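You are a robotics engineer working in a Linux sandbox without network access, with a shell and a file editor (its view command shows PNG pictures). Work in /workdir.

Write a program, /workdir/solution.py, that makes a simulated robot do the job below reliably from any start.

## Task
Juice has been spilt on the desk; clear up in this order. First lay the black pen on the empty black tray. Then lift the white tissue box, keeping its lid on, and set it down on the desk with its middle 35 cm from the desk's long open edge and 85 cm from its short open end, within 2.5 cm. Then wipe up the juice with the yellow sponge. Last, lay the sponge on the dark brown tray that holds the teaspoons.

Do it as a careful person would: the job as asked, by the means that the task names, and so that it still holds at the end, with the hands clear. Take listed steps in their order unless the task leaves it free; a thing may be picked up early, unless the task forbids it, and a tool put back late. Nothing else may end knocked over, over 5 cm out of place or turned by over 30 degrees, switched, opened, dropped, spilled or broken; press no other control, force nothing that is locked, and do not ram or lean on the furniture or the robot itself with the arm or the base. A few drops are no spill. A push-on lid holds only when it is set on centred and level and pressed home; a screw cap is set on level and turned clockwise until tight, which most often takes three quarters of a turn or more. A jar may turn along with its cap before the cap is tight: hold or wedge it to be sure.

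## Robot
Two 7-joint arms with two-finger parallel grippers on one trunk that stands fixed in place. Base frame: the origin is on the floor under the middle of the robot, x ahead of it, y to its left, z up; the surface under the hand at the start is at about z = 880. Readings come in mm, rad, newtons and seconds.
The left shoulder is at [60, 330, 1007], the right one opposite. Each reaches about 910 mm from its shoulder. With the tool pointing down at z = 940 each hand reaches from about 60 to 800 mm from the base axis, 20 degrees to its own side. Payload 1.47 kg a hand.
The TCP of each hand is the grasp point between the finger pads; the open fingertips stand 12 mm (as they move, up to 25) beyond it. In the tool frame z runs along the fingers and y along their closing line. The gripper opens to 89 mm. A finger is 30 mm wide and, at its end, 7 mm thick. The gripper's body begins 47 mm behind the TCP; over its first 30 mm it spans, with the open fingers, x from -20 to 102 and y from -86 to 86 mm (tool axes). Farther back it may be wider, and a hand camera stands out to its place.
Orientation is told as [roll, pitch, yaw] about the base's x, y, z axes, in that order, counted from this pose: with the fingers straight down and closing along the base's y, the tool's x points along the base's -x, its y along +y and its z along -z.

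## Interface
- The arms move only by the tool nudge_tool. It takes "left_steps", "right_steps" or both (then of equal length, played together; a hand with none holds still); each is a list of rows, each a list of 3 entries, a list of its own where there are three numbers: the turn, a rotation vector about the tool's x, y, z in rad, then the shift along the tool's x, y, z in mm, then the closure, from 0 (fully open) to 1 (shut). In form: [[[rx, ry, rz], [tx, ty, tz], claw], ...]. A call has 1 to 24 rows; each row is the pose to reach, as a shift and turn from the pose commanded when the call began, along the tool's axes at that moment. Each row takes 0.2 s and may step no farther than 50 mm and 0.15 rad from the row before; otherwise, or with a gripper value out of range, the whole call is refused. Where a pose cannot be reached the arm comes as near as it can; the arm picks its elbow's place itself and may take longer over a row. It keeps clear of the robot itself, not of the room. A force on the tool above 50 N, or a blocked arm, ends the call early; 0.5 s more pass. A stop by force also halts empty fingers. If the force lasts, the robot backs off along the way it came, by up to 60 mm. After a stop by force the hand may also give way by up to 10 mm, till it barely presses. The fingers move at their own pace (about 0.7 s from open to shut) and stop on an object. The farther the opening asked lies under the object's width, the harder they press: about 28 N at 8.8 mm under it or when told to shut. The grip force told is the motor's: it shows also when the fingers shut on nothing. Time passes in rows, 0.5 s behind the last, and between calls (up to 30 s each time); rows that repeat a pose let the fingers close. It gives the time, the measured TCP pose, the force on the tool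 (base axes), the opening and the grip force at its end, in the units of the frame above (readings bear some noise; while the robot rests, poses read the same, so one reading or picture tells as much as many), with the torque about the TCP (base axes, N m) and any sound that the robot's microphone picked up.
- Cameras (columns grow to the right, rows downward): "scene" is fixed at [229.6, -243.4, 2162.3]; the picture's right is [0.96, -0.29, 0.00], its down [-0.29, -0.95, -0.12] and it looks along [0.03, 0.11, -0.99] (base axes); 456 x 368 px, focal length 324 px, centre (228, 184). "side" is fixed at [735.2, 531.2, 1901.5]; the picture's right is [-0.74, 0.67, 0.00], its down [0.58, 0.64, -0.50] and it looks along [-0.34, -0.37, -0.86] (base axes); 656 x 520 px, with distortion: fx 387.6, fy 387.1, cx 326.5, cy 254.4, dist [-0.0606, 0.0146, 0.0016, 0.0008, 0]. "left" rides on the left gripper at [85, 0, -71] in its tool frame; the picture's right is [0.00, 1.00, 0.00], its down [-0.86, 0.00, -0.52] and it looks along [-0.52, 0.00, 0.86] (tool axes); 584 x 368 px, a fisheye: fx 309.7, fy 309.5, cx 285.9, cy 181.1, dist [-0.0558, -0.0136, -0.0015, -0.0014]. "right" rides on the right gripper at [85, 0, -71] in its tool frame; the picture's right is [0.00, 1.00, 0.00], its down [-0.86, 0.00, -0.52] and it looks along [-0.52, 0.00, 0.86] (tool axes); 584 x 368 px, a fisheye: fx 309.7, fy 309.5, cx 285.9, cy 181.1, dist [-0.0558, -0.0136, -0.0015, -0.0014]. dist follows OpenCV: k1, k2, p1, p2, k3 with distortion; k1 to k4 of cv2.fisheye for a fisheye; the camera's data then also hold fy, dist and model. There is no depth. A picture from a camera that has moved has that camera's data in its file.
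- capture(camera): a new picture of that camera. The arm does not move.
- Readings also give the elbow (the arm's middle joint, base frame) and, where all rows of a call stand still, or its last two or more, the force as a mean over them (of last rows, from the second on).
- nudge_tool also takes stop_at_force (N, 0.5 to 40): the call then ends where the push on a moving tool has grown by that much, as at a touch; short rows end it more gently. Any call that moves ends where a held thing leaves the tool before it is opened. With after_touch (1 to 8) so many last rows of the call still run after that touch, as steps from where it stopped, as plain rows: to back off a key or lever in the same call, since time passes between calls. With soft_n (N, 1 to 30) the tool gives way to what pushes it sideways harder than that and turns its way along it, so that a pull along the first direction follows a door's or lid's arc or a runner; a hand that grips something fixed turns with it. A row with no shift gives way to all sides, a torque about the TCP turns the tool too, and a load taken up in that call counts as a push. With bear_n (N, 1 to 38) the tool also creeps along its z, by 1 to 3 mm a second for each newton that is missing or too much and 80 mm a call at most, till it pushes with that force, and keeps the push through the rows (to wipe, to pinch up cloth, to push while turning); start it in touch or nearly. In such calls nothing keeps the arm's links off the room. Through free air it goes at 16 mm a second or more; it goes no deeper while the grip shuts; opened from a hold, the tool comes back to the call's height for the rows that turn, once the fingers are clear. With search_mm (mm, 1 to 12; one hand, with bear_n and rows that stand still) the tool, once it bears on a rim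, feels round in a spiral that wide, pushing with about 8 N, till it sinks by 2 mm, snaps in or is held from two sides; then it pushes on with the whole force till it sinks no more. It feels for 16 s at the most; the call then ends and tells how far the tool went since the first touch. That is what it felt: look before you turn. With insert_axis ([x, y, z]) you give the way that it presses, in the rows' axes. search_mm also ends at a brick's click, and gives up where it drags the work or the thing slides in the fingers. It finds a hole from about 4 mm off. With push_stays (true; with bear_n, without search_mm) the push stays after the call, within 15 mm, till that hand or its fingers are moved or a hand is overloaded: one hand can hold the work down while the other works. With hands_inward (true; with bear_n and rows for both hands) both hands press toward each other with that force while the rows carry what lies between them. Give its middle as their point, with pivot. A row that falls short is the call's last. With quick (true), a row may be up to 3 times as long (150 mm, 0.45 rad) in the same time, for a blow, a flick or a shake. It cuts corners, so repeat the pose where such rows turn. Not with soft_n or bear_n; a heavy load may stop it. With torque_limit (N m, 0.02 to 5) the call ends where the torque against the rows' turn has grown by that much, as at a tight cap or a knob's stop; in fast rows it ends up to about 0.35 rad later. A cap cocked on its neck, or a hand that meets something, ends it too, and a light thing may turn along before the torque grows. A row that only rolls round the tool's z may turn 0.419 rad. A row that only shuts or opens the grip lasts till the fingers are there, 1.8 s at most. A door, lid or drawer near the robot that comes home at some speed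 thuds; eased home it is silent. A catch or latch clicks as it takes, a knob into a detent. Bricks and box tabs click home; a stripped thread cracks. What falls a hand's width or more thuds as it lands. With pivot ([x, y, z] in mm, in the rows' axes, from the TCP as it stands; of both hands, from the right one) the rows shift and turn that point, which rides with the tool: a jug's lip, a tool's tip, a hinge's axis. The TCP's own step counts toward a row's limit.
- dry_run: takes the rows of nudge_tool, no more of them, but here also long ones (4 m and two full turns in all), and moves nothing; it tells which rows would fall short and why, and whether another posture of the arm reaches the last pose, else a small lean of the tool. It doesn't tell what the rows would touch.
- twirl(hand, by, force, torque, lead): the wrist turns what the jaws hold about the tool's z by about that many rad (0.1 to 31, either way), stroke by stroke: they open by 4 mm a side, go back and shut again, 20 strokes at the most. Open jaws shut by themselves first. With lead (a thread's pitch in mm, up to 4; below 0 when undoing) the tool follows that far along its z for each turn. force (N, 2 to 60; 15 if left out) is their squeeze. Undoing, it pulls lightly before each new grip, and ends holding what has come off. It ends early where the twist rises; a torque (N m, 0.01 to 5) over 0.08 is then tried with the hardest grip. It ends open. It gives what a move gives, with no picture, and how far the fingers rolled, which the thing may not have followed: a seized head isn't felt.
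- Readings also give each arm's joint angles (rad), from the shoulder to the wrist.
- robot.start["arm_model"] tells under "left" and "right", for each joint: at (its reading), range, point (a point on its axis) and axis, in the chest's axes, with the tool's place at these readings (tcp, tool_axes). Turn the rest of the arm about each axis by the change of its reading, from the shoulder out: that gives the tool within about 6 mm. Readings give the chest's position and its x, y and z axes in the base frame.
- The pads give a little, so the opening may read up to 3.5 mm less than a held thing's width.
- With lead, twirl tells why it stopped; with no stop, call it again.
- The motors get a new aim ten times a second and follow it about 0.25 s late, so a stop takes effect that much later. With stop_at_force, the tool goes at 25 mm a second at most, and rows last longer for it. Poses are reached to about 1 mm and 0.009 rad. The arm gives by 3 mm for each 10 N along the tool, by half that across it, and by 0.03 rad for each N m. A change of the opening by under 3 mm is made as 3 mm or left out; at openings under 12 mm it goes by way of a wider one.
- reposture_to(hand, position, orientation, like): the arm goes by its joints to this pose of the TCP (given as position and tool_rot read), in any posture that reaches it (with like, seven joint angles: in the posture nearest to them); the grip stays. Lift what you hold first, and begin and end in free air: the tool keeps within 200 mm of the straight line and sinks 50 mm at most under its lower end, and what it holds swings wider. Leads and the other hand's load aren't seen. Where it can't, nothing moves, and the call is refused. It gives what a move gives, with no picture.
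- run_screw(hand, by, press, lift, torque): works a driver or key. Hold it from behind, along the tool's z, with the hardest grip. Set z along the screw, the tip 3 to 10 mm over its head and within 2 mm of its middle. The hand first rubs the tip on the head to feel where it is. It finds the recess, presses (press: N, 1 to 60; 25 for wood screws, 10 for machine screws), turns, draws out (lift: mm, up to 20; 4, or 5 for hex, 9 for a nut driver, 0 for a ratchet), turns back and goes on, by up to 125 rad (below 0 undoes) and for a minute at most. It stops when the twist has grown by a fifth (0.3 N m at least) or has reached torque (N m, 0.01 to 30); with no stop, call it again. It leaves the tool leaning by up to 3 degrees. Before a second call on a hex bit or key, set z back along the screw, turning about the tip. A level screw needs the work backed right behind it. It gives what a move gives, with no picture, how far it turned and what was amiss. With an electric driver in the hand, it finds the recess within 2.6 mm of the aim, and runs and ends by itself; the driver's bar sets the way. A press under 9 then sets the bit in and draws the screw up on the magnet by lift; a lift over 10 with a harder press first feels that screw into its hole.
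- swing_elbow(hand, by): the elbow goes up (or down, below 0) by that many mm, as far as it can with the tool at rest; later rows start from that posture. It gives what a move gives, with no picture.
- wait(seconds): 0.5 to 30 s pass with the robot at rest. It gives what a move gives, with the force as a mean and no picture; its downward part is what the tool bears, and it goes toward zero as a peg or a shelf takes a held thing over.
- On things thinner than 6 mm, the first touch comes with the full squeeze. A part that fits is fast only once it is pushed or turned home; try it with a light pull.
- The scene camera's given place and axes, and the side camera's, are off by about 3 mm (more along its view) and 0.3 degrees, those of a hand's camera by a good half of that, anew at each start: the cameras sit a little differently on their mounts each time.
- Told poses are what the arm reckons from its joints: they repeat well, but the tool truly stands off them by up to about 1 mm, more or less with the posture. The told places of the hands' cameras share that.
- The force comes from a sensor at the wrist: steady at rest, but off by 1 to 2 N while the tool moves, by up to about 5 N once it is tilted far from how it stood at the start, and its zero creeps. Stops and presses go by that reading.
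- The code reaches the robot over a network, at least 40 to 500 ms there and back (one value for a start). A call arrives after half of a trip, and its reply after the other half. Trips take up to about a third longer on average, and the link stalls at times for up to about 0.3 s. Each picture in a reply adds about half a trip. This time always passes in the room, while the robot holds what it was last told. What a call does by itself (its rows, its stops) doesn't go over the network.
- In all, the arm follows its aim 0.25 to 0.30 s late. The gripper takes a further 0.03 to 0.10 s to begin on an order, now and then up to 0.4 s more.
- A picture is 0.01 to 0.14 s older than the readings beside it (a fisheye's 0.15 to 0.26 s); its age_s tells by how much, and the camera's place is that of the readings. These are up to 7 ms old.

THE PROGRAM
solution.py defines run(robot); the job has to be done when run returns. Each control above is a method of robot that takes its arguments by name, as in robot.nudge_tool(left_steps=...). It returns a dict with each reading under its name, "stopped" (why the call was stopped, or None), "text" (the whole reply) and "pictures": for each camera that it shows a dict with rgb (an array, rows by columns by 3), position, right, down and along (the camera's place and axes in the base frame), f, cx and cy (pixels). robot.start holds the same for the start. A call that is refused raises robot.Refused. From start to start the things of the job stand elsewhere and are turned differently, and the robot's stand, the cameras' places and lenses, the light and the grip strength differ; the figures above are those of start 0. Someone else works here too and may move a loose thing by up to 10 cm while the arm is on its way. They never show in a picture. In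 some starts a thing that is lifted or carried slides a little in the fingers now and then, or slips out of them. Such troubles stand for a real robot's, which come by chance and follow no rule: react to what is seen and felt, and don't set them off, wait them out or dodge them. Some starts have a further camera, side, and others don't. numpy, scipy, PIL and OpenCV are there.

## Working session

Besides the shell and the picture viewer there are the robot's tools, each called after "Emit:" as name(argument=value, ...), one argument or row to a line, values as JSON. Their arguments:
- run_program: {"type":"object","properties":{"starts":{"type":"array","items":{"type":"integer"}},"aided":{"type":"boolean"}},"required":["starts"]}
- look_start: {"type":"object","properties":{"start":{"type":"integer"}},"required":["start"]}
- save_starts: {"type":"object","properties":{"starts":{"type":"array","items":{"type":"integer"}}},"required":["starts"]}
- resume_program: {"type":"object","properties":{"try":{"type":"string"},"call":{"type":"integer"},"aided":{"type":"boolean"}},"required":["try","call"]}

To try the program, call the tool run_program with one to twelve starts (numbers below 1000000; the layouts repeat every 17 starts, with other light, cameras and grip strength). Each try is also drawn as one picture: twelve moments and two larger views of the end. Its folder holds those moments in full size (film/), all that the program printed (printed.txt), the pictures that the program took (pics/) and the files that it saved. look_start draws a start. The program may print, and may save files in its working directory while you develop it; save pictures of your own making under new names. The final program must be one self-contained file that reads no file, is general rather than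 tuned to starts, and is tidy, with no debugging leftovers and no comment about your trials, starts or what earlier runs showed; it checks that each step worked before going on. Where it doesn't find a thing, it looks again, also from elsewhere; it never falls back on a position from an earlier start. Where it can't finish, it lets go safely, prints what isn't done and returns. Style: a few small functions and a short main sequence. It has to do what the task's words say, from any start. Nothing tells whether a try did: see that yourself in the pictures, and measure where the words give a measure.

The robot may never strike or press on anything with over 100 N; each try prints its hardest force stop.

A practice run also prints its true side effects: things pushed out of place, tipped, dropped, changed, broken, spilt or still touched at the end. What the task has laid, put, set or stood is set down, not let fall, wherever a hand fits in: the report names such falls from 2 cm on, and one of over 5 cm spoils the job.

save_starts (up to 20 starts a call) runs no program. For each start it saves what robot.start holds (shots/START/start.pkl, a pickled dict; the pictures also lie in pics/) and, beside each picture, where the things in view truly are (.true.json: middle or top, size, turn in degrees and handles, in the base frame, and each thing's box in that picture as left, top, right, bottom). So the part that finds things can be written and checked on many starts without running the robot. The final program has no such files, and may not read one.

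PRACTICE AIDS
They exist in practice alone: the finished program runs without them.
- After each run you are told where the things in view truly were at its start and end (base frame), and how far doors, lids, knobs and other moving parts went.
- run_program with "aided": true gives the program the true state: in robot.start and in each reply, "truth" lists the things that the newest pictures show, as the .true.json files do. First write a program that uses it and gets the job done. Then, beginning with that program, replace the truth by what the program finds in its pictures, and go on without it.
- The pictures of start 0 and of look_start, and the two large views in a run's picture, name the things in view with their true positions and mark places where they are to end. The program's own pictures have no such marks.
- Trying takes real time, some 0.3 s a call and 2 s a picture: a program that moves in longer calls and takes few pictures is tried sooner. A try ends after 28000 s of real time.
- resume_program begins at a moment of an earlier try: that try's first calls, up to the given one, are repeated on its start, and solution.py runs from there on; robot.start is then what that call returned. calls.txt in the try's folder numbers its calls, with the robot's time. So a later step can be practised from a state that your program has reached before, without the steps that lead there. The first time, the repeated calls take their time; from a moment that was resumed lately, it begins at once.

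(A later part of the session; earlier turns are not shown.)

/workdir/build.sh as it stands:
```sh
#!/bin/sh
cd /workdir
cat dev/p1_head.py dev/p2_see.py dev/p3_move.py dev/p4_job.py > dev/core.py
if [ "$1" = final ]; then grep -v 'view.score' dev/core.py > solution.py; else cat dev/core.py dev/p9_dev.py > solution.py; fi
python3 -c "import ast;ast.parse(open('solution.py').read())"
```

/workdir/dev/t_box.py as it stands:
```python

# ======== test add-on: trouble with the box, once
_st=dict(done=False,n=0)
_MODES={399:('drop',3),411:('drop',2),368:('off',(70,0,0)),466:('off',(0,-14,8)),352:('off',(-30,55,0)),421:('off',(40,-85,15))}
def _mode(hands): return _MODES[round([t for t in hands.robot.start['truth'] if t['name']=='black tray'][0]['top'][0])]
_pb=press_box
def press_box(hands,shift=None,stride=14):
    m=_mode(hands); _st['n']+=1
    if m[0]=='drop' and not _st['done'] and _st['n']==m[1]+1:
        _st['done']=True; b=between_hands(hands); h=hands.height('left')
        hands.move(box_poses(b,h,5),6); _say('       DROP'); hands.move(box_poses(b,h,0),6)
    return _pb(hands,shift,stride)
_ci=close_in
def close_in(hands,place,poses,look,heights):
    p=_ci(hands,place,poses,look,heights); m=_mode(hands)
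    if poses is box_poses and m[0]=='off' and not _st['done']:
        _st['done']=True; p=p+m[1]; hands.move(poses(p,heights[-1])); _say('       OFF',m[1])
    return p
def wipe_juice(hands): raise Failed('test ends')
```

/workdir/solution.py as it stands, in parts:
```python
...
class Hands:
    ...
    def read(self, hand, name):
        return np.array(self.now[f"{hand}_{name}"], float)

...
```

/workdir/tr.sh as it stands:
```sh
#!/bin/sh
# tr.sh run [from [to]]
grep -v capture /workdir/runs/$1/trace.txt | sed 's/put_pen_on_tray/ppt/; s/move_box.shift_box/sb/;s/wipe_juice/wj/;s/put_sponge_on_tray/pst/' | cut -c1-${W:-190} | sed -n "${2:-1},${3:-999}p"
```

Emit:
run_program(
  starts=[15,16,0,1,2,3],
  aided=true,
)

```text
start 15: the program ran to its end; ended at 105 s after 59 calls; force stops 0; side effects: none; picture: runs/018_start15/film.png
truly, at the start (base frame, mm): pen middle [299.0, -225.0, 885.0], turned -150.0 degrees; black tray top [399.0, -484.0, 884.0], turned -88.0 degrees; tissue box middle [410.0, 0.0, 907.0], turned 180.0 degrees; desk top top [591.0, -78.0, 880.0], turned 180.0 degrees; sponge middle [400.0, 300.0, 895.0]; brown tray top [715.0, 240.0, 884.0], turned 180.0 degrees; tissue box lid middle [410.0, 0.0, 935.0], turned 180.0 degrees; tissue middle [410.0, 0.0, 930.0], its own corners [[505.0, 46.0, 930.0], [315.0, 46.0, 930.0], [315.0, -46.0, 930.0], [505.0, -46.0, 930.0]], 100% lying open; serving tray middle [399.0, -484.0, 889.0], turned -88.0 degrees; teaspoon middle [703.0, 240.0, 891.0], turned -90.0 degrees
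truly, at the end (base frame, mm): pen middle [400.0, -484.0, 889.0], turned -150.0 degrees; black tray top [399.0, -484.0, 884.0], turned -88.0 degrees; tissue box middle [584.0, -131.0, 907.0], turned 179.0 degrees; desk top top [591.0, -78.0, 880.0], turned 180.0 degrees; sponge middle [400.0, 300.0, 895.0]; brown tray top [715.0, 240.0, 884.0], turned 180.0 degrees; serving tray middle [399.0, -484.0, 889.0], turned -88.0 degrees; kettle lid middle [681.0, 564.0, 1095.0], turned to -0.0 degrees (shut 0.0, open 82.0); tissue box lid middle [584.0, -131.0, 935.0], turned 179.0 degrees; tissue middle [583.0, -132.0, 930.0], its own corners [[679.0, -87.0, 930.0], [489.0, -85.0, 930.0], [488.0, -177.0, 930.0], [678.0, -179.0, 930.0]], 100% lying open; kettle switch middle [584.0, 512.0, 918.0], turned to 0.0 degrees (shut 0.0, open 14.0)
truly, parts that move: kettle lid turns from 0 (shut) to 82 (open) degrees: -0 at the start, -0 to -0 on the way, -0 at the end; kettle switch turns from 0 (shut) to 14 (open) degrees: 0 at the start, 0 to 0 on the way, 0 at the end; socket switch turns from -7 (shut) to 7 (open) degrees: -7 at the start, -7 to -7 on the way, -7 at the end; spray bottle trigger turns from 0 (shut) to 20 (open) degrees: -0 at the start, -0 to -0 on the way, -0 at the end
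Stopped: test ends. Not done: wiping up the juice, sponge onto the brown tray.

start 16: the program ran to its end; ended at 111 s after 60 calls; force stops 0; side effects: none; picture: runs/018_start16/film.png
truly, at the start (base frame, mm): pen middle [308.0, -326.0, 885.0], turned 150.0 degrees; black tray top [411.0, -519.0, 884.0], turned 180.0 degrees; tissue box middle [360.0, 0.0, 907.0], turned 180.0 degrees; desk top top [541.0, -78.0, 880.0], turned 180.0 degrees; sponge middle [350.0, 300.0, 895.0]; brown tray top [665.0, 240.0, 884.0], turned 180.0 degrees; tissue box lid middle [360.0, 0.0, 935.0], turned 180.0 degrees; tissue middle [360.0, 0.0, 930.0], its own corners [[455.0, 46.0, 930.0], [265.0, 46.0, 930.0], [265.0, -46.0, 930.0], [455.0, -46.0, 930.0]], 100% lying open; teaspoon middle [653.0, 240.0, 891.0], turned -90.0 degrees; serving tray middle [411.0, -519.0, 889.0], turned 180.0 degrees; tea tray middle [665.0, 240.0, 889.0], turned 180.0 degrees
truly, at the end (base frame, mm): pen middle [401.0, -512.0, 889.0], turned 148.0 degrees; black tray top [411.0, -519.0, 884.0], turned 180.0 degrees; tissue box middle [534.0, -133.0, 907.0], turned 180.0 degrees; desk top top [541.0, -78.0, 880.0], turned 180.0 degrees; sponge middle [350.0, 300.0, 895.0]; brown tray top [665.0, 240.0, 884.0], turned 180.0 degrees; kettle lid middle [631.0, 564.0, 1095.0], turned to -0.0 degrees (shut 0.0, open 82.0); tissue box lid middle [534.0, -133.0, 935.0], turned 180.0 degrees; tissue middle [534.0, -134.0, 930.0], its own corners [[629.0, -88.0, 930.0], [439.0, -88.0, 930.0], [439.0, -180.0, 930.0], [629.0, -180.0, 930.0]], 100% lying open; kettle switch middle [534.0, 512.0, 918.0], turned to 0.0 degrees (shut 0.0, open 14.0); serving tray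 middle [411.0, -519.0, 889.0], turned 180.0 degrees; lid middle [750.0, -420.0, 1090.0], turned 180.0 degrees; kettle middle [630.0, 536.0, 994.0], turned -90.0 degrees
truly, parts that move: kettle lid turns from 0 (shut) to 82 (open) degrees: -0 at the start, -0 to -0 on the way, -0 at the end; kettle switch turns from 0 (shut) to 14 (open) degrees: 0 at the start, 0 to 0 on the way, 0 at the end; socket switch turns from -7 (shut) to 7 (open) degrees: -7 at the start, -7 to -7 on the way, -7 at the end; spray bottle trigger turns from 0 (shut) to 20 (open) degrees: -0 at the start, -0 to -0 on the way, -0 at the end
Stopped: test ends. Not done: wiping up the juice, sponge onto the brown tray.

start 0: the program ran to its end; ended at 123 s after 73 calls; force stops 0; side effects: none; picture: runs/018_start0/film.png
truly, at the start (base frame, mm): pen middle [199.0, -202.0, 885.0], turned 94.0 degrees; black tray top [368.0, -488.0, 884.0], turned 171.0 degrees; tissue box middle [360.0, 0.0, 907.0], turned 180.0 degrees; desk top top [541.0, -78.0, 880.0], turned 180.0 degrees; sponge middle [350.0, 300.0, 895.0]; brown tray top [665.0, 240.0, 884.0], turned 180.0 degrees; tissue box lid middle [360.0, 0.0, 935.0], turned 180.0 degrees; tissue middle [360.0, 0.0, 930.0], its own corners [[455.0, 46.0, 930.0], [265.0, 46.0, 930.0], [265.0, -46.0, 930.0], [455.0, -46.0, 930.0]], 100% lying open; serving tray middle [368.0, -488.0, 889.0], turned 171.0 degrees; teaspoon middle [653.0, 240.0, 891.0], turned -90.0 degrees; coaster middle [710.0, 15.0, 883.0], turned -165.0 degrees
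truly, at the end (base frame, mm): pen middle [370.0, -489.0, 889.0], turned 94.0 degrees; black tray top [368.0, -488.0, 884.0], turned 171.0 degrees; tissue box middle [530.0, -134.0, 907.0], turned 179.0 degrees; desk top top [541.0, -78.0, 880.0], turned 180.0 degrees; sponge middle [350.0, 300.0, 895.0]; brown tray top [665.0, 240.0, 884.0], turned 180.0 degrees; kettle lid middle [631.0, 564.0, 1095.0], turned to -0.0 degrees (shut 0.0, open 82.0); tissue box lid middle [530.0, -134.0, 935.0], turned 179.0 degrees; tissue middle [529.0, -136.0, 930.0], its own corners [[625.0, -91.0, 930.0], [435.0, -88.0, 930.0], [434.0, -180.0, 930.0], [624.0, -183.0, 930.0]], 100% lying open; kettle switch middle [534.0, 512.0, 918.0], turned to 0.0 degrees (shut 0.0, open 14.0); serving tray middle [368.0, -488.0, 889.0], turned 171.0 degrees; lid middle [750.0, -420.0, 1090.0], turned 180.0 degrees; kettle middle [630.0, 536.0, 994.0], turned -90.0 degrees
truly, parts that move: kettle lid turns from 0 (shut) to 82 (open) degrees: -0 at the start, -0 to -0 on the way, -0 at the end; kettle switch turns from 0 (shut) to 14 (open) degrees: 0 at the start, 0 to 0 on the way, 0 at the end; socket switch turns from -7 (shut) to 7 (open) degrees: -7 at the start, -7 to -7 on the way, -7 at the end; spray bottle trigger turns from 0 (shut) to 20 (open) degrees: -0 at the start, -0 to -0 on the way, -0 at the end
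Stopped: test ends. Not done: wiping up the juice, sponge onto the brown tray.

start 1: the program ran to its end; ended at 107 s after 57 calls; force stops 0; side effects: none; picture: runs/018_start1/film.png
truly, at the start (base frame, mm): pen middle [351.0, -161.0, 885.0], turned 83.0 degrees; black tray top [466.0, -502.0, 884.0], turned 27.0 degrees; tissue box middle [410.0, 0.0, 907.0], turned 180.0 degrees; desk top top [591.0, -78.0, 880.0], turned 180.0 degrees; sponge middle [400.0, 300.0, 895.0]; brown tray top [715.0, 240.0, 884.0], turned 180.0 degrees; tissue box lid middle [410.0, 0.0, 935.0], turned 180.0 degrees; tissue middle [410.0, 0.0, 930.0], its own corners [[505.0, 46.0, 930.0], [315.0, 46.0, 930.0], [315.0, -46.0, 930.0], [505.0, -46.0, 930.0]], 100% lying open; teaspoon middle [703.0, 240.0, 891.0], turned -90.0 degrees
truly, at the end (base frame, mm): pen middle [467.0, -493.0, 889.0], turned 81.0 degrees; black tray top [466.0, -502.0, 884.0], turned 27.0 degrees; tissue box middle [589.0, -132.0, 907.0], turned -172.0 degrees; desk top top [591.0, -78.0, 880.0], turned 180.0 degrees; sponge middle [400.0, 300.0, 895.0]; brown tray top [715.0, 240.0, 884.0], turned 180.0 degrees; kettle lid middle [681.0, 564.0, 1095.0], turned to -0.0 degrees (shut 0.0, open 82.0); tissue box lid middle [589.0, -132.0, 935.0], turned -172.0 degrees; tissue middle [589.0, -131.0, 930.0], its own corners [[678.0, -75.0, 930.0], [490.0, -97.0, 930.0], [500.0, -188.0, 930.0], [689.0, -166.0, 930.0]], 100% lying open; serving tray middle [466.0, -502.0, 889.0], turned 27.0 degrees; kettle switch middle [584.0, 512.0, 918.0], turned to 0.0 degrees (shut 0.0, open 14.0)
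truly, parts that move: kettle lid turns from 0 (shut) to 82 (open) degrees: -0 at the start, -0 to -0 on the way, -0 at the end; kettle switch turns from 0 (shut) to 14 (open) degrees: 0 at the start, 0 to 0 on the way, 0 at the end; socket switch turns from -7 (shut) to 7 (open) degrees: -7 at the start, -7 to -7 on the way, -7 at the end
Stopped: test ends. Not done: wiping up the juice, sponge onto the brown tray.

start 2: the program ran to its end; ended at 117 s after 71 calls; force stops 0; side effects: none; picture: runs/018_start2/film.png
truly, at the start (base frame, mm): pen middle [284.0, -106.0, 885.0], turned -87.0 degrees; black tray top [352.0, -527.0, 884.0], turned 45.0 degrees; tissue box middle [360.0, 50.0, 907.0], turned 180.0 degrees; desk top top [541.0, -28.0, 880.0], turned 180.0 degrees; sponge middle [350.0, 350.0, 895.0]; brown tray top [665.0, 290.0, 884.0], turned 180.0 degrees; tissue box lid middle [360.0, 50.0, 935.0], turned 180.0 degrees; tissue middle [360.0, 50.0, 930.0], its own corners [[455.0, 96.0, 930.0], [265.0, 96.0, 930.0], [265.0, 4.0, 930.0], [455.0, 4.0, 930.0]], 100% lying open; teaspoon middle [653.0, 290.0, 891.0], turned -90.0 degrees; tea tray middle [665.0, 290.0, 889.0], turned 180.0 degrees; teaspoon middle [685.0, 290.0, 891.0], turned -90.0 degrees
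truly, at the end (base frame, mm): pen middle [350.0, -527.0, 888.0], turned -87.0 degrees; black tray top [352.0, -527.0, 884.0], turned 45.0 degrees; tissue box middle [530.0, -88.0, 907.0], turned 177.0 degrees; desk top top [541.0, -28.0, 880.0], turned 180.0 degrees; sponge middle [350.0, 350.0, 895.0]; brown tray top [665.0, 290.0, 884.0], turned 180.0 degrees; kettle lid middle [631.0, 614.0, 1095.0], turned to -0.0 degrees (shut 0.0, open 82.0); tissue box lid middle [530.0, -88.0, 935.0], turned 177.0 degrees; tissue middle [529.0, -90.0, 930.0], its own corners [[626.0, -48.0, 930.0], [436.0, -40.0, 930.0], [432.0, -132.0, 930.0], [622.0, -139.0, 930.0]], 100% lying open; lid middle [750.0, -370.0, 1090.0], turned 180.0 degrees; serving tray middle [352.0, -527.0, 889.0], turned 45.0 degrees; kettle switch middle [534.0, 562.0, 918.0], turned to 0.0 degrees (shut 0.0, open 14.0)
truly, parts that move: kettle lid turns from 0 (shut) to 82 (open) degrees: -0 at the start, -0 to -0 on the way, -0 at the end; kettle switch turns from 0 (shut) to 14 (open) degrees: 0 at the start, 0 to 0 on the way, 0 at the end; socket switch turns from -7 (shut) to 7 (open) degrees: -7 at the start, -7 to -7 on the way, -7 at the end; spray bottle trigger turns from 0 (shut) to 20 (open) degrees: -0 at the start, -0 to -0 on the way, -0 at the end
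Stopped: test ends. Not done: wiping up the juice, sponge onto the brown tray.

start 3: the program ran to its end; ended at 121 s after 73 calls; force stops 0; side effects: none; picture: runs/018_start3/film.png
truly, at the start (base frame, mm): pen middle [249.0, -174.0, 885.0], turned 74.0 degrees; black tray top [421.0, -539.0, 884.0], turned 7.0 degrees; tissue box middle [360.0, 0.0, 907.0], turned 180.0 degrees; desk top top [541.0, -78.0, 880.0], turned 180.0 degrees; sponge middle [350.0, 300.0, 895.0]; brown tray top [665.0, 240.0, 884.0], turned 180.0 degrees; tissue box lid middle [360.0, 0.0, 935.0], turned 180.0 degrees; tissue middle [360.0, 0.0, 930.0], its own corners [[455.0, 46.0, 930.0], [265.0, 46.0, 930.0], [265.0, -46.0, 930.0], [455.0, -46.0, 930.0]], 100% lying open; teaspoon middle [653.0, 240.0, 891.0], turned -90.0 degrees
truly, at the end (base frame, mm): pen middle [423.0, -529.0, 889.0], turned 75.0 degrees; black tray top [421.0, -539.0, 884.0], turned 7.0 degrees; tissue box middle [534.0, -136.0, 907.0], turned 180.0 degrees; desk top top [541.0, -78.0, 880.0], turned 180.0 degrees; sponge middle [350.0, 300.0, 895.0]; brown tray top [665.0, 240.0, 884.0], turned 180.0 degrees; kettle lid middle [631.0, 564.0, 1095.0], turned to -0.0 degrees (shut 0.0, open 82.0); tissue box lid middle [534.0, -136.0, 935.0], turned 180.0 degrees; tissue middle [532.0, -136.0, 930.0], its own corners [[627.0, -91.0, 930.0], [437.0, -90.0, 930.0], [437.0, -182.0, 930.0], [627.0, -183.0, 930.0]], 100% lying open; kettle switch middle [534.0, 512.0, 918.0], turned to 0.0 degrees (shut 0.0, open 14.0); lid middle [750.0, -420.0, 1090.0], turned 180.0 degrees; kettle middle [630.0, 536.0, 994.0], turned -90.0 degrees; serving tray middle [421.0, -539.0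, 889.0], turned 7.0 degrees
truly, parts that move: kettle lid turns from 0 (shut) to 82 (open) degrees: -0 at the start, -0 to -0 on the way, -0 at the end; kettle switch turns from 0 (shut) to 14 (open) degrees: 0 at the start, 0 to 0 on the way, 0 at the end; dryer mains switch turns from -7 (shut) to 7 (open) degrees: -7 at the start, -7 to -7 on the way, -7 at the end; socket switch turns from -7 (shut) to 7 (open) degrees: -7 at the start, -7 to -7 on the way, -7 at the end; middle drawer slides from 0 (shut) to 370 (open) mm: 0 at the start, 0 to 0 on the way, 0 at the end; spray bottle trigger turns from 0 (shut) to 20 (open) degrees: -0 at the start, -0 to -0 on the way, -0 at the end
Stopped: test ends. Not done: wiping up the juice, sponge onto the brown tray.
```

```bash
cd /workdir && for s in 15 16; do echo == $s; W=300 ./tr.sh 018_start$s | sed -n '/DROP/,$p' | grep -v find | sed 's/ T\[[^]]*\]//g; s/ e1[0-9]*//g' | head -7 | cut -c1-250; done; python3 summ.py 018
```

```text
== 15
       DROP
47 t80.6 sb/carry_box/press_box L [472.0, 32.4, 946.8] 89,45 F[1.0, 13.0, -1.1] w89.2/0.0 R [469.1, -113.7, 945.7] -91,45 F[0.3, -12.9, -1.2] w89.2/1.1 
48 t82.8 shift_box/carry_box/press_box/press_box L [531.7, -12.8, 945.4] 89,45 F[0.8, 21.4, -1.4] w89.2/0.7 R [528.6, -158.5, 946.2] -91,45 F[0.2, -21.1, -1.1] w89.2/1.0 
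49 t85.1 shift_box/carry_box/press_box/press_box L [587.9, -58.1, 945.8] 89,45 F[0.4, 20.6, -0.9] w89.2/0.9 R [584.3, -204.3, 945.2] -91,45 F[0.6, -20.5, -1.5] w89.2/1.5 
50 t87.7 shift_box/carry_box/press_box/press_box L [588.5, -58.3, 906.9] 89,45 F[-0.4, 22.6, 0.7] w89.2/0.7 R [585.0, -204.1, 907.3] -91,45 F[0.7, -22.2, 0.2] w89.2/1.4 
51 t89.1 sb L [585.4, -57.0, 907.4] 89,45 F[2.8, 7.2, -1.2] w88.8/0.6 R [583.0, -203.0, 906.8] -91,45 F[-1.1, -7.4, 2.5] w89.2/1.3 
52 t90.9 sb L [585.7, -45.1, 908.6] 88,45 F[0.6, 0.1, 0.2] w88.8/0.1 R [583.4, -218.9, 905.6] -91,45 F[0.8, 0.3, 0.0] w88.8/0.0 
== 16
       DROP
47 t84.4 sb/carry_box/press_box L [356.4, 76.4, 946.5] 90,45 F[0.3, 9.9, -1.3] w89.2/0.7 R [357.0, -69.9, 945.5] -90,45 F[-0.4, -9.9, -1.1] w89.2/0.1 
48 t86.6 shift_box/carry_box/press_box/press_box L [416.6, 31.1, 945.9] 90,45 F[0.1, 20.0, -1.4] w89.2/0.4 R [417.0, -114.8, 945.9] -90,45 F[-0.1, -20.1, -1.0] w89.2/0.4 
49 t88.8 shift_box/carry_box/press_box/press_box L [476.3, -14.0, 945.4] 90,45 F[0.2, 21.8, -1.8] w89.2/0.5 R [475.0, -159.4, 947.5] -90,45 F[-0.2, -21.7, -0.6] w89.5/1.2 
50 t91.0 shift_box/carry_box/press_box/press_box L [533.3, -59.8, 944.4] 91,45 F[-1.1, 21.4, -2.0] w89.2/0.2 R [532.3, -205.6, 947.1] -90,45 F[0.7, -21.3, -0.4] w89.5/1.4 
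51 t93.7 shift_box/carry_box/press_box/press_box L [533.7, -60.5, 907.3] 90,45 F[-2.1, 22.4, 1.8] w89.2/0.8 R [532.8, -206.2, 907.3] -90,45 F[1.2, -22.2, -0.4] w89.5/1.4 
52 t95.0 sb L [529.6, -59.5, 907.0] 90,45 F[0.4, 6.2, -0.9] w89.2/0.2 R [529.8, -205.5, 907.0] -90,45 F[-0.2, -6.2, -0.5] w89.5/1.5 
018/0 pick 1 box 2 sp 0 wipe 0 el 1184 F22 corne1.29 black1.00 pen0.39 near0.76 box0.88 brown0.77  ['stopped in row 4 (right hand): the held thing left the tool; the commanded pose is now the'] 
018/1 pick 1 box 1 sp 0 wipe 0 el 1246 F23 corne1.27 black0.99 pen0.80 near0.68 box0.87 brown0.78  ['stopped in row 4 (right hand): the held thing left the tool; the commanded pose is now the'] 
018/2 pick 1 box 1 sp 0 wipe 0 el 1261 F22 corne1.26 black0.97 pen0.77 near0.67 box0.85 brown0.72  ['stopped in row 4 (right hand): the held thing left the tool; the commanded pose is now the'] 
018/3 pick 1 box 1 sp 0 wipe 0 el 1237 F23 corne1.34 black0.99 pen0.55 near0.70 box0.61 brown0.80 {'box': 1} ['stopped in row 4 (right hand): the held thing left the tool; the commanded pose is now the'] 
018/15 pick 1 box 1 sp 0 wipe 0 el 1236 F23 corne1.32 black0.99 pen0.87 near0.76 box0.85 brown0.83   
018/16 pick 1 box 1 sp 0 wipe 0 el 1242 F23 corne1.33 black1.00 pen0.77 near0.74 box0.85 brown0.81   
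```

```bash
cd /workdir && sed -i "s/box_poses(b,h,5),6)/box_poses(b,h,11),6)/; s/368:('off',(70,0,0))/368:('drop',4)/" dev/t_box.py && ./build.sh && cat dev/t_box.py >> solution.py
```

```text
(no output)
```

Emit:
run_program(
  starts=[15,16,0],
  aided=true,
)

```text
start 15: the program ran to its end; ended at 129 s after 76 calls; force stops 0; side effects: none; picture: runs/019_start15/film.png
truly, at the start (base frame, mm): pen middle [299.0, -225.0, 885.0], turned -150.0 degrees; black tray top [399.0, -484.0, 884.0], turned -88.0 degrees; tissue box middle [410.0, 0.0, 907.0], turned 180.0 degrees; desk top top [591.0, -78.0, 880.0], turned 180.0 degrees; sponge middle [400.0, 300.0, 895.0]; brown tray top [715.0, 240.0, 884.0], turned 180.0 degrees; tissue box lid middle [410.0, 0.0, 935.0], turned 180.0 degrees; tissue middle [410.0, 0.0, 930.0], its own corners [[505.0, 46.0, 930.0], [315.0, 46.0, 930.0], [315.0, -46.0, 930.0], [505.0, -46.0, 930.0]], 100% lying open; serving tray middle [399.0, -484.0, 889.0], turned -88.0 degrees; teaspoon middle [703.0, 240.0, 891.0], turned -90.0 degrees
truly, at the end (base frame, mm): pen middle [400.0, -483.0, 888.0], turned -150.0 degrees; black tray top [399.0, -484.0, 884.0], turned -88.0 degrees; tissue box middle [580.0, -130.0, 907.0], turned 174.0 degrees; desk top top [591.0, -78.0, 880.0], turned 180.0 degrees; sponge middle [400.0, 300.0, 895.0]; brown tray top [715.0, 240.0, 884.0], turned 180.0 degrees; serving tray middle [399.0, -484.0, 889.0], turned -88.0 degrees; tissue box lid middle [580.0, -130.0, 935.0], turned 174.0 degrees; kettle lid middle [681.0, 564.0, 1095.0], turned to -0.0 degrees (shut 0.0, open 82.0); tissue middle [579.0, -131.0, 930.0], its own corners [[677.0, -93.0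, 930.0], [487.0, -78.0, 930.0], [480.0, -170.0, 930.0], [670.0, -184.0, 930.0]], 100% lying open; kettle switch middle [584.0, 512.0, 918.0], turned to 0.0 degrees (shut 0.0, open 14.0)
truly, parts that move: kettle lid turns from 0 (shut) to 82 (open) degrees: -0 at the start, -0 to -0 on the way, -0 at the end; kettle switch turns from 0 (shut) to 14 (open) degrees: 0 at the start, 0 to 0 on the way, 0 at the end; socket switch turns from -7 (shut) to 7 (open) degrees: -7 at the start, -7 to -7 on the way, -7 at the end; spray bottle trigger turns from 0 (shut) to 20 (open) degrees: -0 at the start, -0 to -0 on the way, -0 at the end
Stopped: test ends. Not done: wiping up the juice, sponge onto the brown tray.

start 16: the program ran to its end; ended at 129 s after 76 calls; force stops 0; side effects: none; picture: runs/019_start16/film.png
truly, at the start (base frame, mm): pen middle [308.0, -326.0, 885.0], turned 150.0 degrees; black tray top [411.0, -519.0, 884.0], turned 180.0 degrees; tissue box middle [360.0, 0.0, 907.0], turned 180.0 degrees; desk top top [541.0, -78.0, 880.0], turned 180.0 degrees; sponge middle [350.0, 300.0, 895.0]; brown tray top [665.0, 240.0, 884.0], turned 180.0 degrees; tissue box lid middle [360.0, 0.0, 935.0], turned 180.0 degrees; tissue middle [360.0, 0.0, 930.0], its own corners [[455.0, 46.0, 930.0], [265.0, 46.0, 930.0], [265.0, -46.0, 930.0], [455.0, -46.0, 930.0]], 100% lying open; teaspoon middle [653.0, 240.0, 891.0], turned -90.0 degrees; serving tray middle [411.0, -519.0, 889.0], turned 180.0 degrees; tea tray middle [665.0, 240.0, 889.0], turned 180.0 degrees
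truly, at the end (base frame, mm): pen middle [400.0, -514.0, 889.0], turned 148.0 degrees; black tray top [411.0, -519.0, 884.0], turned 180.0 degrees; tissue box middle [529.0, -135.0, 907.0], turned 180.0 degrees; desk top top [541.0, -78.0, 880.0], turned 180.0 degrees; sponge middle [350.0, 300.0, 895.0]; brown tray top [665.0, 240.0, 884.0], turned 180.0 degrees; kettle lid middle [631.0, 564.0, 1095.0], turned to -0.0 degrees (shut 0.0, open 82.0); tissue box lid middle [529.0, -135.0, 935.0], turned 180.0 degrees; tissue middle [529.0, -132.0, 930.0], its own corners [[624.0, -87.0, 929.0], [434.0, -85.0, 930.0], [433.0, -177.0, 930.0], [623.0, -179.0, 930.0]], 100% lying open; kettle switch middle [534.0, 512.0, 918.0], turned to 0.0 degrees (shut 0.0, open 14.0); serving tray middle [411.0, -519.0, 889.0], turned 180.0 degrees; lid middle [750.0, -420.0, 1090.0], turned 180.0 degrees; kettle middle [630.0, 536.0, 994.0], turned -90.0 degrees
truly, parts that move: kettle lid turns from 0 (shut) to 82 (open) degrees: -0 at the start, -0 to -0 on the way, -0 at the end; kettle switch turns from 0 (shut) to 14 (open) degrees: 0 at the start, 0 to 0 on the way, 0 at the end; socket switch turns from -7 (shut) to 7 (open) degrees: -7 at the start, -7 to -7 on the way, -7 at the end; spray bottle trigger turns from 0 (shut) to 20 (open) degrees: -0 at the start, -0 to -0 on the way, -0 at the end
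Stopped: test ends. Not done: wiping up the juice, sponge onto the brown tray.

start 0: the program ran to its end; ended at 100 s after 57 calls; force stops 0; side effects: none; picture: runs/019_start0/film.png
truly, at the start (base frame, mm): pen middle [199.0, -202.0, 885.0], turned 94.0 degrees; black tray top [368.0, -488.0, 884.0], turned 171.0 degrees; tissue box middle [360.0, 0.0, 907.0], turned 180.0 degrees; desk top top [541.0, -78.0, 880.0], turned 180.0 degrees; sponge middle [350.0, 300.0, 895.0]; brown tray top [665.0, 240.0, 884.0], turned 180.0 degrees; tissue box lid middle [360.0, 0.0, 935.0], turned 180.0 degrees; tissue middle [360.0, 0.0, 930.0], its own corners [[455.0, 46.0, 930.0], [265.0, 46.0, 930.0], [265.0, -46.0, 930.0], [455.0, -46.0, 930.0]], 100% lying open; serving tray middle [368.0, -488.0, 889.0], turned 171.0 degrees; teaspoon middle [653.0, 240.0, 891.0], turned -90.0 degrees; coaster middle [710.0, 15.0, 883.0], turned -165.0 degrees
truly, at the end (base frame, mm): pen middle [369.0, -482.0, 889.0], turned 94.0 degrees; black tray top [368.0, -488.0, 884.0], turned 171.0 degrees; tissue box middle [529.0, -134.0, 907.0], turned 180.0 degrees; desk top top [541.0, -78.0, 880.0], turned 180.0 degrees; sponge middle [350.0, 300.0, 895.0]; brown tray top [665.0, 240.0, 884.0], turned 180.0 degrees; kettle lid middle [631.0, 564.0, 1095.0], turned to -0.0 degrees (shut 0.0, open 82.0); tissue box lid middle [529.0, -134.0, 935.0], turned 180.0 degrees; tissue middle [529.0, -135.0, 930.0], its own corners [[624.0, -89.0, 930.0], [434.0, -89.0, 930.0], [433.0, -181.0, 930.0], [623.0, -181.0, 929.0]], 100% lying open; kettle switch middle [534.0, 512.0, 918.0], turned to 0.0 degrees (shut 0.0, open 14.0); serving tray middle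 [368.0, -488.0, 889.0], turned 171.0 degrees; lid middle [750.0, -420.0, 1090.0], turned 180.0 degrees; kettle middle [630.0, 536.0, 994.0], turned -90.0 degrees
truly, parts that move: kettle lid turns from 0 (shut) to 82 (open) degrees: -0 at the start, -0 to -0 on the way, -0 at the end; kettle switch turns from 0 (shut) to 14 (open) degrees: 0 at the start, 0 to 0 on the way, 0 at the end; socket switch turns from -7 (shut) to 7 (open) degrees: -7 at the start, -7 to -7 on the way, -7 at the end; spray bottle trigger turns from 0 (shut) to 20 (open) degrees: -0 at the start, -0 to -0 on the way, -0 at the end
Stopped: test ends. Not done: wiping up the juice, sponge onto the brown tray.
```

```bash
cd /workdir && for s in 15 16 0; do echo == $s; W=400 ./tr.sh 019_start$s | sed -n '/DROP/,$p' | grep -v find | sed 's/ T\[[^]]*\]//g; s/ e1[0-9]*//g' | head -6 | cut -c1-270; done; python3 summ.py 019
```

```text
== 15
       DROP
47 t82.5 sb/carry_box/press_box L [472.7, 33.1, 944.6] 88,45 F[0.9, 3.9, -0.7] w88.8/0.1 R [468.2, -113.3, 945.0] -92,45 F[0.0, -3.7, -1.1] w88.8/0.6 
48 t84.7 shift_box/carry_box/press_box/press_box L [534.2, -11.5, 944.5] 88,45 F[-0.2, 21.9, 0.6] w89.2/0.6 R [529.1, -157.1, 945.9] -92,45 F[0.7, -21.6, -1.1] w89.2/0.8 
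49 t87.4 shift_box/carry_box/press_box/press_box L [537.8, -12.7, 911.4] 89,46 F[0.9, 22.3, 8.9] w89.9/2.4 R [532.1, -156.4, 912.1] -93,45 F[0.3, -21.9, 7.6] w90.3/2.9 
50 t88.8 sb L [532.5, -12.3, 907.7] 87,45 F[1.7, 4.9, 2.3] w89.9/2.0 R [527.7, -156.6, 908.5] -91,45 F[1.4, -5.1, 2.3] w89.9/2.2 
51 t90.0 sb L [533.9, -3.5, 908.3] 87,45 F[0.4, 0.1, 0.3] w88.8/0.1 R [528.8, -165.4, 907.9] -92,45 F[0.9, -0.3, 0.2] w88.8/0.0 stopped in row 4 (right hand): the held thing left the tool; the commanded pose is now the measured one
== 16
       DROP
47 t84.5 sb/carry_box/press_box L [359.0, 75.4, 945.4] 87,45 F[0.0, 0.1, 0.2] w88.8/0.1 R [355.5, -70.9, 945.6] -92,45 F[0.1, 0.1, 0.3] w88.8/0.0 
48 t86.7 shift_box/carry_box/press_box/press_box L [420.9, 15.7, 949.0] 88,44 F[-1.1, 17.8, 6.8] w89.9/2.2 R [417.1, -100.3, 948.9] -92,45 F[-1.7, -14.7, 5.7] w90.3/3.2 
49 t88.2 sb L [418.1, 28.6, 945.2] 88,45 F[-0.5, 0.1, 0.0] w88.8/0.1 R [413.2, -114.0, 946.1] -92,45 F[-0.2, 0.0, 0.5] w88.8/0.0 stopped in row 6 (right hand): the held thing left the tool; the commanded pose is now the measured one
50 t90.0 sb L [422.3, 50.8, 949.2] 88,45 F[-0.1, -0.4, 0.1] w88.8/0.1 R [416.2, -135.5, 949.3] -92,45 F[-0.1, 0.1, 0.3] w88.8/0.2 
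51 t91.6 sb L [422.9, 60.6, 1029.8] 88,45 F[0.3, 0.0, -0.2] w88.8/0.1 R [415.8, -145.0, 1029.4] -92,45 F[-0.1, 0.0, 0.1] w88.8/0.0 
== 0
       DROP
47 t81.1 sb/carry_box/press_box L [478.8, -12.8, 945.6] 89,45 F[-0.2, -0.2, -0.1] w88.9/0.0 R [475.0, -159.5, 945.6] -92,45 F[-0.6, -0.4, 0.4] w88.5/0.1 
48 t83.3 shift_box/carry_box/press_box/press_box L [538.1, -74.9, 948.3] 89,44 F[-2.0, 18.4, 4.6] w89.6/1.6 R [533.6, -191.3, 949.4] -92,45 F[-0.4, -16.9, 4.8] w89.9/3.9 
49 t85.3 sb L [533.5, -62.1, 945.4] 87,46 F[-0.2, 0.3, -0.2] w88.9/0.1 R [529.3, -203.9, 945.0] -92,45 F[-0.5, -0.1, 0.5] w88.5/0.1 stopped in row 7 (right hand): the held thing left the tool; the commanded pose is now the measured one
50 t87.1 sb L [539.9, -40.1, 948.3] 88,45 F[0.1, 0.2, 0.0] w88.9/0.0 R [531.6, -226.1, 948.3] -92,45 F[-0.5, -0.2, 0.3] w88.5/0.1 
51 t88.9 sb L [539.4, -30.2, 1029.6] 87,45 F[0.1, 0.3, -0.2] w88.9/0.0 R [532.8, -235.3, 1029.9] -93,45 F[-0.6, -0.1, 0.3] w88.5/0.1 
019/0 pick 1 box 1 sp 0 wipe 0 el 1181 F23 corne1.29 black1.00 pen0.38 near0.75 box0.88 brown0.79  ['stopped in row 3 (right hand): the held thing left the tool; the commanded pose is now the', 'stopped in row 7 (right hand): the held thing left the tool; the commanded pose is now the'] 
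019/15 pick 1 box 2 sp 0 wipe 0 el 1226 F24 corne1.32 black0.99 pen0.86 near0.75 box0.82 brown0.84  ['stopped in row 4 (right hand): the held thing left the tool; the commanded pose is now the'] 
019/16 pick 1 box 2 sp 0 wipe 0 el 1241 F23 corne1.33 black0.99 pen0.77 near0.74 box0.85 brown0.80  ['stopped in row 6 (right hand): the held thing left the tool; the commanded pose is now the', 'stopped in row 5 (right hand): the held thing left the tool; the commanded pose is now the'] 
```

```bash
cd /workdir && ./build.sh final && wc -l solution.py && awk 'length>120{print FILENAME": "FNR": "length}' solution.py; grep -n -i -E "truth|pickle|open\(|debug|start [0-9]|score =|print" solution.py; python3 - <<'E'
import ast,re
src=open('/workdir/solution.py').read(); t=ast.parse(src)
defs=[n.name for n in ast.walk(t) if isinstance(n,(ast.FunctionDef,ast.ClassDef))]
defs+=[x.id for n in t.body if isinstance(n,ast.Assign) for tg in n.targets for x in ast.walk(tg) if isinstance(x,ast.Name)]
print('used once:',[d for d in defs if len(re.findall(r'\b'+d+r'\b',src))<2])
for f in ast.walk(t):
    if isinstance(f,ast.FunctionDef):
        st={x.id for x in ast.walk(f) if isinstance(x,ast.Name) and isinstance(x.ctx,ast.Store)}|{a.arg for a in f.args.args}
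        ld={x.id for x in ast.walk(f) if isinstance(x,ast.Name) and isinstance(x.ctx,ast.Load)}
        if st-ld-{'_'}: print(f.name,'unused',st-ld)
print('longest',sorted([(f.end_lineno-f.lineno+1,f.name) for f in ast.walk(t) if isinstance(f,ast.FunctionDef)])[-4:])
E
md5sum solution.py
```

```text
691 solution.py
111:        counts, which leaves the footprint of an upright thing that stands out in this colour."""
690:        print(f"Stopped: {trouble}. Not done: {', '.join(to_do)}.")
used once: ['run']
longest [(17, 'wipe_juice'), (18, 'find_pen'), (18, 'run'), (22, 'put_pen_on_tray')]
cea03e722aec81878d2014a1b57f6379  solution.py
```

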